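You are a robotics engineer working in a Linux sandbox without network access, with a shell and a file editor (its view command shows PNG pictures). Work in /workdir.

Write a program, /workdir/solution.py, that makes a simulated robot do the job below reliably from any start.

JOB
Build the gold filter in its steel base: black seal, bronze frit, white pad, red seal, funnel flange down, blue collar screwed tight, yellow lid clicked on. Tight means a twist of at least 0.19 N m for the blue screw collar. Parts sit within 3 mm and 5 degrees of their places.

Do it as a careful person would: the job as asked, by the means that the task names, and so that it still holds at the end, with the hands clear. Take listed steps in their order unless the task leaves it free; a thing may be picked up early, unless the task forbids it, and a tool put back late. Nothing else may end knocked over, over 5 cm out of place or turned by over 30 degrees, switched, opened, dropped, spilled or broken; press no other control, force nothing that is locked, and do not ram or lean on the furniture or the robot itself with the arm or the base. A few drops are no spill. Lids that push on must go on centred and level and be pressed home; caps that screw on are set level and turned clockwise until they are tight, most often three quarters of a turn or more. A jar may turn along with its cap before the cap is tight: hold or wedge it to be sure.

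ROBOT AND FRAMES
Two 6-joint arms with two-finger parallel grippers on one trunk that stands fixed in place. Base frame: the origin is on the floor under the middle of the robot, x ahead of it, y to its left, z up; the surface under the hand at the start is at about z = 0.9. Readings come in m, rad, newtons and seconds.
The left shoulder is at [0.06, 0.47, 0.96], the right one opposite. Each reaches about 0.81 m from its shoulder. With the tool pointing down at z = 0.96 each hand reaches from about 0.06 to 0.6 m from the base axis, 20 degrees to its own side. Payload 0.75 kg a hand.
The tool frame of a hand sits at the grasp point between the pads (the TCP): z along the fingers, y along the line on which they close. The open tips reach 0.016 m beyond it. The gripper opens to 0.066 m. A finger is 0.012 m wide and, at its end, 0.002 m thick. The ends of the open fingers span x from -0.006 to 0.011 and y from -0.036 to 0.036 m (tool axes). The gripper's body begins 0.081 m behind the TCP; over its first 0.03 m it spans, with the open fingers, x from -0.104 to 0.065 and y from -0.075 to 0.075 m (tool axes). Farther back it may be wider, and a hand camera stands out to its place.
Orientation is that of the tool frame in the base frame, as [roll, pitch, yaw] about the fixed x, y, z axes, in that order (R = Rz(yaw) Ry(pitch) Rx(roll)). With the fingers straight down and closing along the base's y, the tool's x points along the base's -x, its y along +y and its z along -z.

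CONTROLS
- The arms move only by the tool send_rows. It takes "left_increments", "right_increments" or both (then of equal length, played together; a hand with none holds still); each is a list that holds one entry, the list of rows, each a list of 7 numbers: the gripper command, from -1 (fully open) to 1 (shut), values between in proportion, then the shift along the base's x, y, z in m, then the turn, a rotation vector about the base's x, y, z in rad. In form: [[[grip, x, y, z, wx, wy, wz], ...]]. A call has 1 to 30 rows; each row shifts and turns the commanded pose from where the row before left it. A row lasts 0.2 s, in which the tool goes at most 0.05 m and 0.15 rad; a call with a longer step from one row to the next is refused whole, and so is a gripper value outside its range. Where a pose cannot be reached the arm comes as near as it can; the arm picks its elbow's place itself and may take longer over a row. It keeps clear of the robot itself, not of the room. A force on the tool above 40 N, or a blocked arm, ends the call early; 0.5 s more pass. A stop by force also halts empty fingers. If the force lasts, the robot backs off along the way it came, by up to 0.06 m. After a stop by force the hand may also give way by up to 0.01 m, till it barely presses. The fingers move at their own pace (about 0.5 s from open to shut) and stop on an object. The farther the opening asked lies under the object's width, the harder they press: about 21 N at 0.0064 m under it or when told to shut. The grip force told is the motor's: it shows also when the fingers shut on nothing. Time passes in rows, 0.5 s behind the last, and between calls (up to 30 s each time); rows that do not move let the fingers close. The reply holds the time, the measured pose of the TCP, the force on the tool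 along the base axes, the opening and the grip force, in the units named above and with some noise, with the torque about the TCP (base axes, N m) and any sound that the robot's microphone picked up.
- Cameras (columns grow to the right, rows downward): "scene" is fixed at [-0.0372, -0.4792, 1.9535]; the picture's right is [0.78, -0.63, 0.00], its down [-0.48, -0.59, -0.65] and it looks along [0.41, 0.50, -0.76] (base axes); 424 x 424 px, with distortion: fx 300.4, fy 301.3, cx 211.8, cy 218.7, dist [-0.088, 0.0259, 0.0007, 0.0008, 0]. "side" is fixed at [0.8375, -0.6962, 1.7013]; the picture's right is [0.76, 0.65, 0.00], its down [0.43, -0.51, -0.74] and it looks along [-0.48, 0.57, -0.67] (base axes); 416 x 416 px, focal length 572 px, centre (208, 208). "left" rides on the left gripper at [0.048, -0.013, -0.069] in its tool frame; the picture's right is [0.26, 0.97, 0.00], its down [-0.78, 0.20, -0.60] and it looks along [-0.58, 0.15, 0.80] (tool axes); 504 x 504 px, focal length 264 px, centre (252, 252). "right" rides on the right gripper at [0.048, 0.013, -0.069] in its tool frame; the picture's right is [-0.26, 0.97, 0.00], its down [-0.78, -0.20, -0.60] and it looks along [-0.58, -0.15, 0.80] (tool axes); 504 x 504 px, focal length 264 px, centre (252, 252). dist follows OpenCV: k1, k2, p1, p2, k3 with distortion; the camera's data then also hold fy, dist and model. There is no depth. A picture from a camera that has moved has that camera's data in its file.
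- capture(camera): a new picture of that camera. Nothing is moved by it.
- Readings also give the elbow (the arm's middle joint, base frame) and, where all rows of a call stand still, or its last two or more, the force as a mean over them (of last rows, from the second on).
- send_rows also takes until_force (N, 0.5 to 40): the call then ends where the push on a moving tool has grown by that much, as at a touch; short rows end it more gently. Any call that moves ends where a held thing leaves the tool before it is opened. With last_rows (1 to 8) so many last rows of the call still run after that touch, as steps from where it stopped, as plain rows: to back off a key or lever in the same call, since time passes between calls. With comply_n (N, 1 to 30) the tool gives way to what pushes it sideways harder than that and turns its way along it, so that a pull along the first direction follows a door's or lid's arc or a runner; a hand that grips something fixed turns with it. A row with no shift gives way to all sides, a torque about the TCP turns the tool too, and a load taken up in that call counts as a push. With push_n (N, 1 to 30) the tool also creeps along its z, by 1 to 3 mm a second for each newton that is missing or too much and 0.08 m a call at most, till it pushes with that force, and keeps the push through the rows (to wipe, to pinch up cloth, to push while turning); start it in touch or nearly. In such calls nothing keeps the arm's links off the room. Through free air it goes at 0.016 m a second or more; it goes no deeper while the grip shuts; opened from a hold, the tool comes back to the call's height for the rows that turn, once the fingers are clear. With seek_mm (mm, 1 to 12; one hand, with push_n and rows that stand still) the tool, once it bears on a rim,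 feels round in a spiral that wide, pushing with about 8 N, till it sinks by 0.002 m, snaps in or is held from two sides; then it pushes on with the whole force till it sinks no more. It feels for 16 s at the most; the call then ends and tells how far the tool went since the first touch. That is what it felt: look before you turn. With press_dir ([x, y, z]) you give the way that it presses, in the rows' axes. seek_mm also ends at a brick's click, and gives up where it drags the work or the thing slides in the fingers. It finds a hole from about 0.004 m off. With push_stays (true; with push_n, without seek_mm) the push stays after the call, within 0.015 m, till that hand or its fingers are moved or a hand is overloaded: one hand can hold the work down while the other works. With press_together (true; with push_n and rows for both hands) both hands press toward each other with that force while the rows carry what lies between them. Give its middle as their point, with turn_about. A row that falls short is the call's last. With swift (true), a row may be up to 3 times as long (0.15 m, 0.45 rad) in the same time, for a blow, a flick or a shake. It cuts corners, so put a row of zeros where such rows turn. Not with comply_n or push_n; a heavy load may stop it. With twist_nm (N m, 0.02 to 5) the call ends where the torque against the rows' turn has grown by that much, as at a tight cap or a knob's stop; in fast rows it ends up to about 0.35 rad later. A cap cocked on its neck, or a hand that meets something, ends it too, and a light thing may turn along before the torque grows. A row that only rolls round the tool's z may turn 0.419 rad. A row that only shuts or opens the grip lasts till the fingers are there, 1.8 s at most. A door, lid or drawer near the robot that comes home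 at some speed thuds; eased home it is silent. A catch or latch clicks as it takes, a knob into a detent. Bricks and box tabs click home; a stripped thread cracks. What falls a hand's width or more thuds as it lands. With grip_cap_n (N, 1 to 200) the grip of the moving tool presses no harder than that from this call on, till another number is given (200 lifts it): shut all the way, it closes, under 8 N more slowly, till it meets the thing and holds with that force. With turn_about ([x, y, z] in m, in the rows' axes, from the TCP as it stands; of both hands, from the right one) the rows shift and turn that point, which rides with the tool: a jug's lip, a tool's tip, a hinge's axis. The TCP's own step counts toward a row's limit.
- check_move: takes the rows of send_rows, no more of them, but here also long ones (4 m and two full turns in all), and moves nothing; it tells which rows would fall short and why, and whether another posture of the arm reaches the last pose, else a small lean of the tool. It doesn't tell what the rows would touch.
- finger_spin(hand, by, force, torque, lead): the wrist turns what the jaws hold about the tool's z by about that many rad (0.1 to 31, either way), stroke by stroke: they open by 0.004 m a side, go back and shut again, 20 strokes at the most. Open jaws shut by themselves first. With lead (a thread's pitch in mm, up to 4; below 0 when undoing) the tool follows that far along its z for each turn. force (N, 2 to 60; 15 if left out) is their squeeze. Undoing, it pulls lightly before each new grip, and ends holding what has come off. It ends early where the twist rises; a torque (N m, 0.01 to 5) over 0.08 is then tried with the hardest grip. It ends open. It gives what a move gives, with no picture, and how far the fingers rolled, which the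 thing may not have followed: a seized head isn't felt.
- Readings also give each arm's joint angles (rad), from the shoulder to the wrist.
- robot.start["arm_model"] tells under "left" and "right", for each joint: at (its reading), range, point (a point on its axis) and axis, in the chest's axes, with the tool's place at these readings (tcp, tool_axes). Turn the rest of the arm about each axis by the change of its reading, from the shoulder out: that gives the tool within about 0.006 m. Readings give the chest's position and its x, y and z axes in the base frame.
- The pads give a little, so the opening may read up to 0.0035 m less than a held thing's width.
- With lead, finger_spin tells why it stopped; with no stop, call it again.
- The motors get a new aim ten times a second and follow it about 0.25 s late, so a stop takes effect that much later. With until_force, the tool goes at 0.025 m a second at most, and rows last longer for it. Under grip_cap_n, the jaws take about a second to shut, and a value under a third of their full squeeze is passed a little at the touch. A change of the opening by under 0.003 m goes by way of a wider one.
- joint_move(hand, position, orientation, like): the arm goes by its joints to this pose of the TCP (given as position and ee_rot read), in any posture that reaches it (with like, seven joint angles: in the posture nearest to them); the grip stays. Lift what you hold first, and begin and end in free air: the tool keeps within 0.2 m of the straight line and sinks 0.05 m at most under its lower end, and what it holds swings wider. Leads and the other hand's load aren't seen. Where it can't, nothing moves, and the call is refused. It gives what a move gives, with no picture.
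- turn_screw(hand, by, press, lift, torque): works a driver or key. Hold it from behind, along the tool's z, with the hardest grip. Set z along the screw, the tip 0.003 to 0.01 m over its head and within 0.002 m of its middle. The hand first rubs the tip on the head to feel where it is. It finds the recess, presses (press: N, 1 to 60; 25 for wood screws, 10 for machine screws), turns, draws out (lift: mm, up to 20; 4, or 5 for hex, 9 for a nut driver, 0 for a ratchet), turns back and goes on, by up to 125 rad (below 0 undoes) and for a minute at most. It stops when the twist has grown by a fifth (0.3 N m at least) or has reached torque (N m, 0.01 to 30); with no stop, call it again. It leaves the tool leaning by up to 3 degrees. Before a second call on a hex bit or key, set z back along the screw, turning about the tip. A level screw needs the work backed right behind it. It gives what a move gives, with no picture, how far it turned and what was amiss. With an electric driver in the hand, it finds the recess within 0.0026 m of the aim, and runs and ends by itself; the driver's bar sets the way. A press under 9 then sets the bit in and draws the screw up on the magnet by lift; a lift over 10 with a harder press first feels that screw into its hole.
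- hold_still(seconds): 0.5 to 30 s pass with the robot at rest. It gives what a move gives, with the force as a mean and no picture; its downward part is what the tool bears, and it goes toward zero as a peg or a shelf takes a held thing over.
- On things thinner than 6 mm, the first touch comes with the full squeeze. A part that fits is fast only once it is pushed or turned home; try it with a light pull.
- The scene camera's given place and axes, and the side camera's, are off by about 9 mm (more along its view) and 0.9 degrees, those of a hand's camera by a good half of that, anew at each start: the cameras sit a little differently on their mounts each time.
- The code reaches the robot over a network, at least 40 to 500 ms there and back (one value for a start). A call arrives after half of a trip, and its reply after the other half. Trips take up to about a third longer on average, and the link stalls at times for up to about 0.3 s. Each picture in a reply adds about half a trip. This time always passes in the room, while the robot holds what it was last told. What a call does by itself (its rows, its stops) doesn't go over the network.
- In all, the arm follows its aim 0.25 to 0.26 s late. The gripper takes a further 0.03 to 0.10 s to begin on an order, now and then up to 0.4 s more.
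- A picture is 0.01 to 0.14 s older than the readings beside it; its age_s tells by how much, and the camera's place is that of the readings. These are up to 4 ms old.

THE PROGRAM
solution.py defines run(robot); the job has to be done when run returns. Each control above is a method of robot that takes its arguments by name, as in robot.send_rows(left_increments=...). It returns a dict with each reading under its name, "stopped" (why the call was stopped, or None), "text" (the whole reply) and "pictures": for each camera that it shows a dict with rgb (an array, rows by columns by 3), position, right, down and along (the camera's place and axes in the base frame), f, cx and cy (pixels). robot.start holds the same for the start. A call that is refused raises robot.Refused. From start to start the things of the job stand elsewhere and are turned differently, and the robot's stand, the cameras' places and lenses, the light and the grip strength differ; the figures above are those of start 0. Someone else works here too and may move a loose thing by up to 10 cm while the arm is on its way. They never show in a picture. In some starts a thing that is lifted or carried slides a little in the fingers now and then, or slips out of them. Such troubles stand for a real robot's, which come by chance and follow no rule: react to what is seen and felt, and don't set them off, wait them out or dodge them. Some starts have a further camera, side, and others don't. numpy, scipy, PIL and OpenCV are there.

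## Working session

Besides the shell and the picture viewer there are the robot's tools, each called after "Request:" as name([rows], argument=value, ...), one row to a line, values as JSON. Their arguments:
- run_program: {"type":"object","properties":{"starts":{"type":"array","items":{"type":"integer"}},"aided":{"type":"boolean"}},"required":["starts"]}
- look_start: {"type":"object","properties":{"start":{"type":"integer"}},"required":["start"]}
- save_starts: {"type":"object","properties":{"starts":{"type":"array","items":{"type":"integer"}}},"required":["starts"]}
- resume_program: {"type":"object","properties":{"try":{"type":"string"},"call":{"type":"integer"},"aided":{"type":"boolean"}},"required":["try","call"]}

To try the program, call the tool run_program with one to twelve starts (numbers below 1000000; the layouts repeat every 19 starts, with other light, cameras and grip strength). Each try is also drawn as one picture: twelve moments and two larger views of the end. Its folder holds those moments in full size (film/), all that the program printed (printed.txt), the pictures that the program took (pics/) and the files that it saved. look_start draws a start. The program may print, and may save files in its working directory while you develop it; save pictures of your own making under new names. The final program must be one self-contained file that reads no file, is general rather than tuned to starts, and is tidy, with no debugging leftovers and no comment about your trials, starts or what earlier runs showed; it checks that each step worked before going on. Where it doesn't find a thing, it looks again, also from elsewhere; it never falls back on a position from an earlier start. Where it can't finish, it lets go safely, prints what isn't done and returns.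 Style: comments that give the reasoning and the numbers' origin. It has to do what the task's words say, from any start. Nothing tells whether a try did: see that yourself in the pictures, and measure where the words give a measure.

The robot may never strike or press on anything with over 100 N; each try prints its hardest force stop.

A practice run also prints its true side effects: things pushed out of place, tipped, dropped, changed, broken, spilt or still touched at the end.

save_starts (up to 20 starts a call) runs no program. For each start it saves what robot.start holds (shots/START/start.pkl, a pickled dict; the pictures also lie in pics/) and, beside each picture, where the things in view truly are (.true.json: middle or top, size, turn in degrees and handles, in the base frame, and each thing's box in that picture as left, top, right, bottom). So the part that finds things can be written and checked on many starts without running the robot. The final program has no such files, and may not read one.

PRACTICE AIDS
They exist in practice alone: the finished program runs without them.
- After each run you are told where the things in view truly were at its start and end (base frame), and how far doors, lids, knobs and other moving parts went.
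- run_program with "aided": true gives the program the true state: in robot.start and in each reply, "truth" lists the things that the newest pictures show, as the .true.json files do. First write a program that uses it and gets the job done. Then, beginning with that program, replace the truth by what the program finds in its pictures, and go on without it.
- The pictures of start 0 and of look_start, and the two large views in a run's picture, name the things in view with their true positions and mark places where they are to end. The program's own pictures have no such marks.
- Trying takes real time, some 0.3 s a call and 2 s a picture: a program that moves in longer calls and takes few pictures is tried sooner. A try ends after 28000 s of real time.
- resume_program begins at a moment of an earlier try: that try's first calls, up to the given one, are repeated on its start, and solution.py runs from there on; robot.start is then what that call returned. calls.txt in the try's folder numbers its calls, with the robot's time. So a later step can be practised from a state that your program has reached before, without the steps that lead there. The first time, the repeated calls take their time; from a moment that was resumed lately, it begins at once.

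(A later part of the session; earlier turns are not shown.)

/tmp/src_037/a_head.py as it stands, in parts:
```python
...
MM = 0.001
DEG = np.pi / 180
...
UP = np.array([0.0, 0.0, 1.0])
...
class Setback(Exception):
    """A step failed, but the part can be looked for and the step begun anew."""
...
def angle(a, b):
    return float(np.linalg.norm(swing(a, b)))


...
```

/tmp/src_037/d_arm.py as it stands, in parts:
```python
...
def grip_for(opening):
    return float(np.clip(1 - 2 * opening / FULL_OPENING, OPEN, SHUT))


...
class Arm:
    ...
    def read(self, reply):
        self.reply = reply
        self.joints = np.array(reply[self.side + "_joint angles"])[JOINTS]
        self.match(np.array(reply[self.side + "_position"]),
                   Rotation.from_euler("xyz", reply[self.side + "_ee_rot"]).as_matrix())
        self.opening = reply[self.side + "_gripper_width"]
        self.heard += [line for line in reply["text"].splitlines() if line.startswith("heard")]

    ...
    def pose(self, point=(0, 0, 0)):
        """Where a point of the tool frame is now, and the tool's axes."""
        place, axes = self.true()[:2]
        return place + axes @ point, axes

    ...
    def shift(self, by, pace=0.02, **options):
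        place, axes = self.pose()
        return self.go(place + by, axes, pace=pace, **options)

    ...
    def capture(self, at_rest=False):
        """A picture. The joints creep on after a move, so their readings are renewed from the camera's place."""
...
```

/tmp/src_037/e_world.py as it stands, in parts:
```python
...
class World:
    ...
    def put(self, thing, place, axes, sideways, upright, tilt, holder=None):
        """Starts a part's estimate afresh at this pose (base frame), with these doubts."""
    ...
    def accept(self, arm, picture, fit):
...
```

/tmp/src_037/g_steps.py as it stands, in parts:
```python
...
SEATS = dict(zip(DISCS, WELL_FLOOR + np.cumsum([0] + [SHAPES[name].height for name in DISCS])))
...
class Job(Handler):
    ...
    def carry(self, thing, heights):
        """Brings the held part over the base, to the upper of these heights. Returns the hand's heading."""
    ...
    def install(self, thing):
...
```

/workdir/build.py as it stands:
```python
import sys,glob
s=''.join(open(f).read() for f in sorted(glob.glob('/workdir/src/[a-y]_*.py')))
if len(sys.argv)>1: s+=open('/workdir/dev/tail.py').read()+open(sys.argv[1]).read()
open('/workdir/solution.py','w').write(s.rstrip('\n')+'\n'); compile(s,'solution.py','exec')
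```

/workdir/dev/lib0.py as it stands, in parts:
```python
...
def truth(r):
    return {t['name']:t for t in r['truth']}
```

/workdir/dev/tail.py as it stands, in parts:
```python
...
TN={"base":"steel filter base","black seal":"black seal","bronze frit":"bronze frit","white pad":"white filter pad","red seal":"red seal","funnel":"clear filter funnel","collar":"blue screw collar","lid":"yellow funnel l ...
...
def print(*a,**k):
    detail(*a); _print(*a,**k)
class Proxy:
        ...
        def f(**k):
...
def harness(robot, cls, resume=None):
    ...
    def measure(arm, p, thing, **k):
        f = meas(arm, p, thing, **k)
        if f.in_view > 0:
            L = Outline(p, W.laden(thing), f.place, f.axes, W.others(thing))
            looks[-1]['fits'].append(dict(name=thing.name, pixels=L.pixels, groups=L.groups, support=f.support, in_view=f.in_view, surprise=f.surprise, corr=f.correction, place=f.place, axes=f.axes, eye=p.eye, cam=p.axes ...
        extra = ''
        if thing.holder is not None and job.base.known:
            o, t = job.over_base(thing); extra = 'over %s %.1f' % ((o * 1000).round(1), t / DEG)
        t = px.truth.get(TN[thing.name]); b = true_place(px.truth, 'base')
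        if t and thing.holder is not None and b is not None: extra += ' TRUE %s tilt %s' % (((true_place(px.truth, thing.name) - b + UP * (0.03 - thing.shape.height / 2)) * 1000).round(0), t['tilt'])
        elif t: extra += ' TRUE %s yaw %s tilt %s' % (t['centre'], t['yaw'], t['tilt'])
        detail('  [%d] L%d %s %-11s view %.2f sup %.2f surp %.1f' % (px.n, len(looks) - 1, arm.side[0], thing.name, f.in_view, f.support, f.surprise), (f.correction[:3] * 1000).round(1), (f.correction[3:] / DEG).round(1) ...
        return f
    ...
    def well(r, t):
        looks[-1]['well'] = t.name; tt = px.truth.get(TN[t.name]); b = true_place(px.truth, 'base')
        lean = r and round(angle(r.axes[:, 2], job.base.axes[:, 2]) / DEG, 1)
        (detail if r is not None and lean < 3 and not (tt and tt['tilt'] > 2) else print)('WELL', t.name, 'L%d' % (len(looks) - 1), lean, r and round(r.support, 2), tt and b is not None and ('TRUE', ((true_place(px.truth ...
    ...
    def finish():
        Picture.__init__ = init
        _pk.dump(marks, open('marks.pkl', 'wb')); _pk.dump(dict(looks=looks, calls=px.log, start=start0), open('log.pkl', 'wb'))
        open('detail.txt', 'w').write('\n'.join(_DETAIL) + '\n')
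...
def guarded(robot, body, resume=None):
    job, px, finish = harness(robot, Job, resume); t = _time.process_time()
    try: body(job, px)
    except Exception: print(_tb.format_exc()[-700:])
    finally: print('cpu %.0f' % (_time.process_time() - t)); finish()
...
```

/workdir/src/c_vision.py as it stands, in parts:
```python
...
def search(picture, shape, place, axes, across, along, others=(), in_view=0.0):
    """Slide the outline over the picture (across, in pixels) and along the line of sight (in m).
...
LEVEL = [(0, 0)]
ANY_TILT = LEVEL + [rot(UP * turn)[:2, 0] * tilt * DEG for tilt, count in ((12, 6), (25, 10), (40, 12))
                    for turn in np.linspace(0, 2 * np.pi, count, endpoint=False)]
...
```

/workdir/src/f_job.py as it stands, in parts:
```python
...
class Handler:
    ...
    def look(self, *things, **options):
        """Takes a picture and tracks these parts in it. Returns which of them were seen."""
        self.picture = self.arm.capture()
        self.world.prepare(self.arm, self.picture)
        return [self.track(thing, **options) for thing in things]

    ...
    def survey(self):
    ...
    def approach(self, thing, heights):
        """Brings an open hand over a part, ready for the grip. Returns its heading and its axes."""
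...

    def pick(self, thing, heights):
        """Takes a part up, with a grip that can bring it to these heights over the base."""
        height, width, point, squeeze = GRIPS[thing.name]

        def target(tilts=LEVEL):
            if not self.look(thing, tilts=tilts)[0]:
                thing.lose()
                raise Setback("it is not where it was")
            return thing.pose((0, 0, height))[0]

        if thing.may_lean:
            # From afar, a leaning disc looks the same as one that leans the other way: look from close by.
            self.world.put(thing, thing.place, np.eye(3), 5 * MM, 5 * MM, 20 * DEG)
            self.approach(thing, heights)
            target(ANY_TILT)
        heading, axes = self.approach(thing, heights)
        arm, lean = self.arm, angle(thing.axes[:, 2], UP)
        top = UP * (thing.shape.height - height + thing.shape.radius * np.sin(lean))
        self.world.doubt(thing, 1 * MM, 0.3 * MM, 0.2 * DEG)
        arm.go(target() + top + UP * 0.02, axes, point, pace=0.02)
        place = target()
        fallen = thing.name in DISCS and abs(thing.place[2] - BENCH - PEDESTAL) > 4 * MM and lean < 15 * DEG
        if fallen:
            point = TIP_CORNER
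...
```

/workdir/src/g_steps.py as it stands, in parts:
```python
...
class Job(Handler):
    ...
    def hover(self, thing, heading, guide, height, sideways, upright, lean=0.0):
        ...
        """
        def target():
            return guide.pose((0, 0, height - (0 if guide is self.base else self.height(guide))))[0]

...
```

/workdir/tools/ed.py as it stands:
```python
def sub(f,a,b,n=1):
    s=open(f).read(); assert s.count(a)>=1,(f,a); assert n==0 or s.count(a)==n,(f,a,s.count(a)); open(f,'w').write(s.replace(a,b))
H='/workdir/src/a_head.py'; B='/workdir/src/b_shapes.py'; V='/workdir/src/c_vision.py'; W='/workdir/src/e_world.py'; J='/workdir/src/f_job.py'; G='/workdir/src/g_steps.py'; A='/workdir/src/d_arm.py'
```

```bash
cd /workdir && python - <<'EOF'
exec(open('/workdir/tools/ed.py').read())
sub(J,'''    def pick(self, thing, heights):''','''    def study(self, thing, heights):
        """Finds how a fallen part leans. In any one picture, its mirror image about the line of sight fits as well."""
        def merit(fit):
            elsewhere = np.mean([search(picture, thing.shape, fit.place, fit.axes, 10, 0.015)[0] for picture in pictures])
            return fit.merit() + elsewhere + 0.1 * (angle(fit.axes[:, 2], UP) < 6 * DEG)     # most things fall flat

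        pictures = [self.picture]
        thing.axes = np.eye(3)
        for _ in range(2):
            self.approach(thing, heights)
            self.look()
            self.world.put(thing, thing.place, np.eye(3), 5 * MM, 5 * MM, 20 * DEG)
            fit = max((self.measure(thing, tilts=[tilt]) for tilt in ANY_TILT), key=merit)
            self.world.accept(self.arm, self.picture, fit)
            pictures.append(self.picture)
        thing.may_lean = False

    def pick(self, thing, heights):''')
sub(J,'''        def target(tilts=LEVEL):
            if not self.look(thing, tilts=tilts)[0]:''','''        def target():
            if not self.look(thing)[0]:''')
sub(J,'''            # From afar, a leaning disc looks the same as one that leans the other way: look from close by.
            self.world.put(thing, thing.place, np.eye(3), 5 * MM, 5 * MM, 20 * DEG)
            self.approach(thing, heights)
            target(ANY_TILT)
''','''            self.study(thing, heights)
''')
EOF
cat > dev/z4.py <<'EOF'
def run(robot):
    "staged drops from a low lift, a little off the source"
    def body(job, px):
        rng = np.random.default_rng(int(robot.start['pictures']['left']['rgb'].sum()))
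        job.survey(); carry = job.carry; done = set()
        def carry2(t, hs):
            if t.name not in done:
                done.add(t.name); arm = job.arm; a = rng.uniform(0, 6.28)
                arm.shift(np.array([np.cos(a), np.sin(a), 0]) * rng.uniform(0, 0.022) + UP * rng.uniform(-0.005, 0.025)); at = t.pose()[0]
                px.send_rows(**{arm.side + '_increments': [[[grip_for(arm.opening + 0.006), 0, 0, 0, 0, 0, 0]] * 3]})
                px.capture(camera='scene'); tt = px.truth.get(TN[t.name])
                print('DROP', t.name, at.round(2), '->', tt and (tt['centre'], tt['tilt']))
                arm.width = None; raise Setback('staged')
            return carry(t, hs)
        job.carry = carry2
        st = job.study
        def study(t, hs):
            st(t, hs); tt = px.truth.get(TN[t.name]); print('STUDY', t.name, round(angle(t.axes[:, 2], UP) / DEG), tt and tt['tilt'])
        job.study = study
        for n in SEATS: job.install(job.things[n])
        job.finish()
    guarded(robot, body)
EOF
python - <<'EOF'
s=open('/workdir/dev/tail.py').read()
s=s.replace("        if f.in_view > 0:\n","        if k.get('tilts') is not None and len(k['tilts']) == 1 and 'hint' not in k: return f\n        if f.in_view > 0:\n")
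open('/workdir/dev/tail.py','w').write(s)
EOF
python build.py dev/z4.py
```

```text
(no output)
```

Request:
run_program(starts=[59,62,63,64,65,66], aided=true)

```text
start 59: the program ran to its end; ended at 837 s after 527 calls; force stops 0; side effects: none; picture: runs/038_start59/film.png
truly, at the start (base frame, m): steel filter base middle [0.381, -0.097, 0.93], turned -24.0 degrees; black seal middle [0.385, 0.031, 0.916], turned -61.0 degrees; bronze frit middle [0.449, 0.066, 0.917], turned -61.0 degrees; white filter pad middle [0.351, 0.095, 0.916], turned -61.0 degrees; red seal middle [0.414, 0.129, 0.916], turned -61.0 degrees; clear filter funnel middle [0.323, -0.241, 0.93], turned 52.0 degrees; blue screw collar middle [0.31, -0.329, 0.91], turned 149.0 degrees; yellow funnel lid middle [0.471, -0.231, 0.906], turned 138.0 degrees; disc rest middle [0.4, 0.08, 0.907], turned -61.0 degrees; hood light switch middle [0.459, 0.25, 1.3], turned to 14.0 degrees (shut -14.0, open 14.0); memory module middle [0.612, -0.345, 0.905], turned -85.0 degrees; waste bottle cap middle [0.665, 0.015, 1.064], turned -90.0 degrees; intake tray middle [0.645, -0.35, 0.916], turned -86.0 degrees; memory module middle [0.646, -0.352, 0.905], turned -87.0 degrees; waste bottle middle [0.665, 0.015, 0.986], turned -90.0 degrees; laptop memory module middle [0.678, -0.305, 0.905], turned -86.0 degrees
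truly, at the end (base frame, m): steel filter base middle [0.381, -0.097, 0.93], turned -25.0 degrees; black seal middle [0.377, -0.107, 0.945], turned -121.0 degrees; bronze frit middle [0.376, -0.107, 0.949], turned -69.0 degrees; white filter pad middle [0.376, -0.107, 0.952], turned -77.0 degrees; red seal middle [0.376, -0.107, 0.955], turned -96.0 degrees; clear filter funnel middle [0.376, -0.107, 0.986], turned 60.0 degrees; blue screw collar middle [0.376, -0.107, 0.96], turned 175.0 degrees; yellow funnel lid middle [0.376, -0.107, 1.014], turned 156.0 degrees; hood light switch middle [0.459, 0.25, 1.3], turned to 14.0 degrees (shut -14.0, open 14.0); disc rest middle [0.404, 0.078, 0.907], turned -62.0 degrees; memory module middle [0.612, -0.345, 0.905], turned -85.0 degrees
truly, parts that move: hood light switch turns from -14 (shut) to 14 (open) degrees: 14 at the start, 14 to 14 on the way, 14 at the end; left waste cupboard door turns from 0 (shut) to 108 (open) degrees: 0 at the start, 0 to 0 on the way, 0 at the end; right waste cupboard door turns from 0 (shut) to 108 (open) degrees: 0 at the start, 0 to 0 on the way, 0 at the end
DROP black seal [0.4  0.03 0.94] -> ([0.397, 0.033, 0.915], 27)
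black seal: staged; trying again
STUDY black seal 28 27
DROP bronze frit [0.46 0.06 0.95] -> ([0.459, 0.062, 0.917], 0)
bronze frit: staged; trying again
STUDY bronze frit 0 0
DROP white pad [0.35 0.1  0.97] -> ([0.356, 0.099, 0.916], 0)
white pad: staged; trying again
STUDY white pad 4 0
DROP red seal [0.41 0.13 0.95] -> ([0.416, 0.128, 0.916], 0)
red seal: staged; trying again
STUDY red seal 1 0
DROP funnel [ 0.34 -0.25  0.94] -> ([0.338, -0.246, 0.93], 0)
funnel: staged; trying again
DROP collar [ 0.3  -0.34  0.93] -> ([0.304, -0.344, 0.91], 0)
collar: staged; trying again
STUDY collar 1 0
collar: turned by 713 degrees, twist 0.40 N m
DROP lid [ 0.47 -0.23  0.95] -> ([0.475, -0.229, 0.906], 0)
lid: staged; trying again
STUDY lid 4 0
SLID lid call 519 [-1.2 -0.1 -0.2] 8
SLID lid call 521 [ 2.   0.1 -0.4] 16
cpu 41

start 62: the program ran to its end; ended at 952 s after 577 calls; force stops 0; side effects: none; picture: runs/038_start62/film.png
truly, at the start (base frame, m): steel filter base middle [0.315, -0.187, 0.93], turned -16.0 degrees; black seal middle [0.364, -0.017, 0.916], turned -92.0 degrees; bronze frit middle [0.436, -0.02, 0.917], turned -92.0 degrees; white filter pad middle [0.367, 0.055, 0.916], turned -92.0 degrees; red seal middle [0.438, 0.052, 0.916], turned -92.0 degrees; clear filter funnel middle [0.339, -0.356, 0.93], turned 140.0 degrees; blue screw collar middle [0.466, -0.164, 0.91], turned -68.0 degrees; yellow funnel lid middle [0.471, -0.274, 0.906], turned -20.0 degrees; disc rest middle [0.401, 0.017, 0.907], turned -92.0 degrees; hood light switch middle [0.459, 0.2, 1.3], turned to 14.0 degrees (shut -14.0, open 14.0); waste bottle cap middle [0.665, -0.035, 1.064], turned -90.0 degrees; waste bottle middle [0.665, -0.035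, 0.986], turned -90.0 degrees
truly, at the end (base frame, m): steel filter base middle [0.315, -0.187, 0.93], turned -16.0 degrees; black seal middle [0.313, -0.197, 0.945], turned -102.0 degrees; bronze frit middle [0.312, -0.197, 0.949], turned -108.0 degrees; white filter pad middle [0.312, -0.197, 0.952], turned -107.0 degrees; red seal middle [0.313, -0.197, 0.955], turned -70.0 degrees; clear filter funnel middle [0.275, -0.385, 0.921], turned 122.0 degrees; blue screw collar middle [0.466, -0.164, 0.91], turned -68.0 degrees; yellow funnel lid middle [0.471, -0.274, 0.906], turned -20.0 degrees; disc rest middle [0.399, 0.019, 0.907], turned -92.0 degrees; waste bottle cap middle [0.665, -0.035, 1.064], turned -90.0 degrees; waste bottle middle [0.665, -0.035, 0.986], turned -90.0 degrees; hood light switch middle [0.459, 0.2, 1.3], turned to 14.0 degrees (shut -14.0, open 14.0); short stir bar middle [0.674, -0.185, 0.908], turned -82.0 degrees; glass dish middle [0.685, -0.185, 0.907], turned -90.0 degrees; memory module middle [0.612, -0.395, 0.905], turned -85.0 degrees
truly, parts that move: hood light switch turns from -14 (shut) to 14 (open) degrees: 14 at the start, 14 to 14 on the way, 14 at the end; left waste cupboard door turns from 0 (shut) to 108 (open) degrees: 0 at the start, 0 to 0 on the way, 0 at the end
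DROP black seal [ 0.36 -0.02  0.94] -> ([0.359, -0.017, 0.916], 0)
black seal: staged; trying again
STUDY black seal 1 0
DROP bronze frit [ 0.46 -0.03  0.95] -> ([0.501, -0.028, 0.902], 180)
bronze frit: staged; trying again
STUDY bronze frit 0 180
WELL bronze frit L39 0.7 1.0 ('TRUE', array([ 0.,  1., 47.]), 180)
DROP white pad [0.37 0.06 0.96] -> ([0.363, 0.063, 0.916], 0)
white pad: staged; trying again
STUDY white pad 3 0
DROP red seal [0.44 0.05 0.93] -> ([0.426, 0.045, 0.914], 26)
red seal: staged; trying again
STUDY red seal 51 26
red seal: it is not where it was; trying again
STUDY red seal 47 26
red seal: it is not where it was; trying again
STUDY red seal 47 26
red seal: it is not where it was; trying again
STUDY red seal 48 26
red seal: it is not where it was; trying again
STUDY red seal 54 26
red seal: it is not where it was; trying again
STUDY red seal 38 26
DROP funnel [ 0.35 -0.34  0.95] -> ([0.275, -0.385, 0.921], 93)
funnel: staged; trying again
funnel: it is not on the base; trying again
funnel: it is not on the base; trying again
funnel: it is not on the base; trying again
funnel: it is not on the base; trying again
funnel: it is not on the base; trying again
funnel: it is not on the base; trying again
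funnel: it is not on the base; trying again
Traceback (most recent call last):
  File "solution.py", line 1841, in guarded
    try: body(job, px)
         ~~~~^^^^^^^^^
  File "solution.py", line 1867, in body
    for n in SEATS: job.install(job.things[n])
                    ~~~~~~~~~~~^^^^^^^^^^^^^^^
  File "solution.py", line 1813, in g
    r = fn(*a, **k)
  File "solution.py", line 1702, in install
    raise Trouble(f"the {thing.name} could not be put in place")
<run_path>.Trouble: the funnel could not be put in place

cpu 118

start 63: the program ran to its end; ended at 307 s after 178 calls; force stops 0; side effects: none; picture: runs/038_start63/film.png
truly, at the start (base frame, m): steel filter base middle [0.424, 0.023, 0.93], turned -84.0 degrees; black seal middle [0.482, 0.147, 0.916], turned -71.0 degrees; bronze frit middle [0.55, 0.171, 0.917], turned -71.0 degrees; white filter pad middle [0.458, 0.214, 0.916], turned -71.0 degrees; red seal middle [0.526, 0.238, 0.916], turned -71.0 degrees; clear filter funnel middle [0.442, -0.142, 0.93], turned 82.0 degrees; blue screw collar middle [0.54, -0.14, 0.91], turned -132.0 degrees; yellow funnel lid middle [0.393, -0.267, 0.906], turned 52.0 degrees; disc rest middle [0.504, 0.192, 0.907], turned -71.0 degrees
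truly, at the end (base frame, m): steel filter base middle [0.424, 0.023, 0.93], turned -84.0 degrees; black seal middle [0.413, 0.021, 0.945], turned -141.0 degrees; bronze frit middle [0.578, 0.188, 0.909], turned -54.0 degrees; white filter pad middle [0.463, 0.209, 0.916], turned -70.0 degrees; clear filter funnel middle [0.442, -0.142, 0.93], turned 82.0 degrees; blue screw collar middle [0.54, -0.14, 0.91], turned -132.0 degrees; yellow funnel lid middle [0.393, -0.267, 0.906], turned 52.0 degrees; disc rest middle [0.509, 0.187, 0.907], turned -70.0 degrees; waste bottle middle [0.765, 0.115, 0.986], turned -90.0 degrees; waste bottle cap middle [0.765, 0.115, 1.064], turned -90.0 degrees; wash bottle middle [0.776, 0.225, 1.005], turned -30.0 degrees; short stir bar middle [0.774, -0.035, 0.908], turned -82.0 degrees; glass dish middle [0.785, -0.035, 0.907], turned -90.0 degrees; long stir bar middle [0.796, -0.035, 0.908], turned -102.0 degrees; laptop memory module middle [0.778, -0.205, 0.905], turned -86.0 degrees; memory module middle [0.712, -0.245, 0.905], turned -85.0 degrees
truly, parts that move: left waste cupboard door turns from 0 (shut) to 108 (open) degrees: 0 at the start, 0 to 0 on the way, 0 at the end
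DROP black seal [0.49 0.16 0.95] -> ([0.485, 0.161, 0.914], 24)
black seal: staged; trying again
STUDY black seal 0 0
black seal: the hand is up against something; trying again
black seal: the hand is up against something; trying again
DROP bronze frit [0.56 0.16 0.95] -> ([0.578, 0.188, 0.909], 25)
bronze frit: staged; trying again
STUDY bronze frit 24 25
bronze frit: the hand is up against something; trying again
bronze frit: stopped in row 6 (left hand): the arm was blocked (forearm on something outside); the commanded pose is now the measured one; trying again
bronze frit: the hand is up against something; trying again
bronze frit: stopped in row 5 (left hand): the arm was blocked (forearm on something outside); the commanded pose is now the measured one; trying again
bronze frit: the hand is up against something; trying again
bronze frit: stopped in row 5 (left hand): the arm was blocked (forearm on something outside); the commanded pose is now the measured one; trying again
bronze frit: stopped in row 5 (left hand): the arm was blocked; the commanded pose is now the measured one; trying again
Traceback (most recent call last):
  File "solution.py", line 1841, in guarded
    try: body(job, px)
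         ~~~~^^^^^^^^^
  File "solution.py", line 1867, in body
    for n in SEATS: job.install(job.things[n])
                    ~~~~~~~~~~~^^^^^^^^^^^^^^^
  File "solution.py", line 1813, in g
    r = fn(*a, **k)
  File "solution.py", line 1702, in install
    raise Trouble(f"the {thing.name} could not be put in place")
<run_path>.Trouble: the bronze frit could not be put in place

cpu 19

start 64: the program ran to its end; ended at 1178 s after 651 calls; force stops 0; side effects: none; picture: runs/038_start64/film.png
truly, at the start (base frame, m): steel filter base middle [0.437, -0.065, 0.93], turned 113.0 degrees; black seal middle [0.388, 0.127, 0.916], turned -88.0 degrees; bronze frit middle [0.46, 0.129, 0.917], turned -88.0 degrees; white filter pad middle [0.386, 0.198, 0.916], turned -88.0 degrees; red seal middle [0.458, 0.201, 0.916], turned -88.0 degrees; clear filter funnel middle [0.546, 0.146, 0.93], turned -91.0 degrees; blue screw collar middle [0.517, -0.246, 0.91], turned 58.0 degrees; yellow funnel lid middle [0.528, 0.055, 0.906], turned 75.0 degrees; disc rest middle [0.423, 0.164, 0.907], turned -88.0 degrees
truly, at the end (base frame, m): steel filter base middle [0.434, -0.071, 0.93], turned 101.0 degrees; black seal middle [0.444, -0.069, 0.945], turned -113.0 degrees; bronze frit middle [0.444, -0.069, 0.949], turned -148.0 degrees; white filter pad middle [0.444, -0.07, 0.952], turned -114.0 degrees; red seal middle [0.445, -0.07, 0.955], turned -119.0 degrees; clear filter funnel middle [0.445, -0.069, 0.986], turned -124.0 degrees; blue screw collar middle [0.445, -0.069, 0.96], turned 68.0 degrees; yellow funnel lid middle [0.445, -0.069, 1.014], turned 64.0 degrees; disc rest middle [0.424, 0.169, 0.907], turned -87.0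 degrees
truly, parts that move: left waste cupboard door turns from 0 (shut) to 108 (open) degrees: 0 at the start, 0 to 0 on the way, 0 at the end
DROP black seal [0.39 0.12 0.94] -> ([0.387, 0.123, 0.916], 0)
black seal: staged; trying again
STUDY black seal 0 0
DROP bronze frit [0.48 0.13 0.95] -> ([0.49, 0.134, 0.91], 25)
bronze frit: staged; trying again
STUDY bronze frit 24 25
bronze frit: the left arm does not reach [ 0.448 -0.061  0.981]; trying again
STUDY bronze frit 10 11
DROP white pad [0.39 0.2  0.96] -> ([0.389, 0.204, 0.916], 0)
white pad: staged; trying again
STUDY white pad 3 0
DROP red seal [0.46 0.21 0.95] -> ([0.457, 0.207, 0.916], 0)
red seal: staged; trying again
STUDY red seal 1 0
DROP funnel [0.57 0.15 0.93] -> ([0.565, 0.143, 0.93], 0)
funnel: staged; trying again
DROP collar [ 0.52 -0.25  0.92] -> ([0.516, -0.246, 0.91], 0)
collar: staged; trying again
STUDY collar 0 0
collar: turned by 731 degrees, twist 0.58 N m
DROP lid [0.51 0.06 0.91] -> ([0.514, 0.058, 0.906], 0)
lid: staged; trying again
STUDY lid 0 0
cpu 49

start 65: the program ran to its end; ended at 770 s after 528 calls; force stops 0; side effects: none; picture: runs/038_start65/film.png
truly, at the start (base frame, m): steel filter base middle [0.359, -0.029, 0.93], turned 107.0 degrees; black seal middle [0.346, 0.1, 0.916], turned -84.0 degrees; bronze frit middle [0.418, 0.108, 0.917], turned -84.0 degrees; white filter pad middle [0.339, 0.172, 0.916], turned -84.0 degrees; red seal middle [0.41, 0.179, 0.916], turned -84.0 degrees; clear filter funnel middle [0.323, -0.151, 0.93], turned -70.0 degrees; blue screw collar middle [0.497, -0.009, 0.91], turned -102.0 degrees; yellow funnel lid middle [0.36, -0.275, 0.906], turned -141.0 degrees; disc rest middle [0.378, 0.14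, 0.907], turned -84.0 degrees; hood light switch middle [0.509, 0.3, 1.3], turned to 14.0 degrees (shut -14.0, open 14.0); waste bottle cap middle [0.715, 0.065, 1.064], turned -90.0 degrees; waste bottle middle [0.715, 0.065, 0.986], turned -90.0 degrees
truly, at the end (base frame, m): steel filter base middle [0.359, -0.029, 0.93], turned 107.0 degrees; black seal middle [0.37, -0.026, 0.945], turned -118.0 degrees; bronze frit middle [0.37, -0.026, 0.949], turned -98.0 degrees; white filter pad middle [0.37, -0.026, 0.952], turned -129.0 degrees; red seal middle [0.37, -0.026, 0.955], turned -105.0 degrees; clear filter funnel middle [0.383, -0.167, 0.921], turned -120.0 degrees; blue screw collar middle [0.497, -0.009, 0.91], turned -102.0 degrees; yellow funnel lid middle [0.36, -0.275, 0.906], turned -141.0 degrees; disc rest middle [0.378, 0.135, 0.907], turned -79.0 degrees; hood light switch middle [0.509, 0.3, 1.3], turned to 14.0 degrees (shut -14.0, open 14.0); waste bottle cap middle [0.715, 0.065, 1.064], turned -90.0 degrees; waste bottle middle [0.715, 0.065, 0.986], turned -90.0 degrees
truly, parts that move: hood light switch turns from -14 (shut) to 14 (open) degrees: 14 at the start, 14 to 14 on the way, 14 at the end; left waste cupboard door turns from 0 (shut) to 108 (open) degrees: 0 at the start, 0 to 0 on the way, 0 at the end
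DROP black seal [0.38 0.1  0.96] -> ([0.371, 0.102, 0.913], 19)
black seal: staged; trying again
STUDY black seal 19 19
DROP bronze frit [0.41 0.1  0.96] -> ([0.375, 0.092, 0.913], 161)
bronze frit: staged; trying again
STUDY bronze frit 17 161
bronze frit: the hand is up against something; trying again
bronze frit: it is not where it was; trying again
STUDY bronze frit 17 162
bronze frit: the hand is up against something; trying again
WELL bronze frit L49 0.9 1.0 ('TRUE', array([ 0., -0., 47.]), 180)
DROP white pad [0.33 0.17 0.95] -> ([0.311, 0.166, 0.91], 31)
white pad: staged; trying again
STUDY white pad 30 31
DROP red seal [0.43 0.17 0.94] -> ([0.413, 0.17, 0.915], 30)
red seal: staged; trying again
STUDY red seal 30 30
DROP funnel [ 0.34 -0.16  0.93] -> ([0.34, -0.164, 0.935], 35)
funnel: staged; trying again
funnel: it is not on the base; trying again
funnel: it is not on the base; trying again
funnel: it is not on the base; trying again
funnel: it is not on the base; trying again
funnel: it is not on the base; trying again
funnel: it is not on the base; trying again
funnel: it is not on the base; trying again
Traceback (most recent call last):
  File "solution.py", line 1841, in guarded
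    try: body(job, px)
         ~~~~^^^^^^^^^
  File "solution.py", line 1867, in body
    for n in SEATS: job.install(job.things[n])
                    ~~~~~~~~~~~^^^^^^^^^^^^^^^
  File "solution.py", line 1813, in g
    r = fn(*a, **k)
  File "solution.py", line 1702, in install
    raise Trouble(f"the {thing.name} could not be put in place")
<run_path>.Trouble: the funnel could not be put in place

cpu 129

start 66: the program ran to its end; ended at 1085 s after 581 calls; force stops 0; side effects: none; picture: runs/038_start66/film.png
truly, at the start (base frame, m): steel filter base middle [0.477, 0.005, 0.93], turned 67.0 degrees; black seal middle [0.339, 0.201, 0.916], turned -117.0 degrees; bronze frit middle [0.404, 0.169, 0.917], turned -117.0 degrees; white filter pad middle [0.372, 0.266, 0.916], turned -117.0 degrees; red seal middle [0.436, 0.233, 0.916], turned -117.0 degrees; clear filter funnel middle [0.347, 0.076, 0.93], turned -80.0 degrees; blue screw collar middle [0.505, -0.125, 0.91], turned 103.0 degrees; yellow funnel lid middle [0.373, -0.154, 0.906], turned -64.0 degrees; disc rest middle [0.388, 0.217, 0.907], turned -117.0 degrees; hood light switch middle [0.509, 0.35, 1.3], turned to 14.0 degrees (shut -14.0, open 14.0)
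truly, at the end (base frame, m): steel filter base middle [0.477, 0.004, 0.93], turned 61.0 degrees; bronze frit middle [0.487, -0.002, 0.949], turned -127.0 degrees; white filter pad middle [0.487, -0.002, 0.952], turned -138.0 degrees; red seal middle [0.487, -0.002, 0.955], turned -139.0 degrees; clear filter funnel middle [0.487, -0.002, 0.986], turned -79.0 degrees; blue screw collar middle [0.487, -0.002, 0.96], turned 75.0 degrees; yellow funnel lid middle [0.487, -0.002, 1.015], turned -62.0 degrees; hood light switch middle [0.509, 0.35, 1.3], turned to 14.0 degrees (shut -14.0, open 14.0); disc rest middle [0.386, 0.215, 0.907], turned -118.0 degrees
truly, parts that move: hood light switch turns from -14 (shut) to 14 (open) degrees: 14 at the start, 14 to 14 on the way, 14 at the end; left waste cupboard door turns from 0 (shut) to 108 (open) degrees: 0 at the start, 0 to 0 on the way, 0 at the end
DROP black seal [0.34 0.21 0.95] -> ([0.333, 0.209, 0.915], 29)
black seal: staged; trying again
STUDY black seal 27 29
DROP bronze frit [0.41 0.16 0.95] -> ([0.401, 0.161, 0.917], 0)
bronze frit: staged; trying again
STUDY bronze frit 0 0
DROP white pad [0.38 0.26 0.94] -> ([0.376, 0.255, 0.916], 0)
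white pad: staged; trying again
STUDY white pad 3 0
DROP red seal [0.45 0.23 0.95] -> ([0.436, 0.231, 0.916], 0)
red seal: staged; trying again
STUDY red seal 1 0
DROP funnel [0.35 0.06 0.94] -> ([0.341, 0.059, 0.93], 0)
funnel: staged; trying again
collar: the hand is up against something; trying again
DROP collar [ 0.52 -0.12  0.93] -> ([0.511, -0.114, 0.91], 0)
collar: staged; trying again
STUDY collar 0 0
collar: turned by 729 degrees, twist 0.52 N m
DROP lid [ 0.38 -0.16  0.94] -> ([0.373, -0.155, 0.906], 0)
lid: staged; trying again
STUDY lid 1 0
cpu 44
```

```bash
cd /workdir; ls; ls runs | tail -30; wc -l src/*.py; cat build.py
```

```text
build.py
dev
old
pics
runs
shots
solution.py
src
start0
tools
view
034_start31
034_start35
035_start39
035_start40
035_start41
035_start42
035_start43
035_start44
036_start47
036_start48
036_start49
036_start50
036_start51
036_start52
036_start53
036_start54
037_start54
037_start55
037_start56
037_start57
037_start58
037_start59
037_start60
037_start61
038_start59
038_start62
038_start63
038_start64
038_start65
038_start66
   59 src/a_head.py
   84 src/b_shapes.py
  389 src/c_vision.py
  235 src/d_arm.py
  177 src/e_world.py
  346 src/f_job.py
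  443 src/g_steps.py
 1733 total
import sys,glob
s=''.join(open(f).read() for f in sorted(glob.glob('/workdir/src/[a-y]_*.py')))
if len(sys.argv)>1: s+=open('/workdir/dev/tail.py').read()+open(sys.argv[1]).read()
open('/workdir/solution.py','w').write(s.rstrip('\n')+'\n'); compile(s,'solution.py','exec')
```

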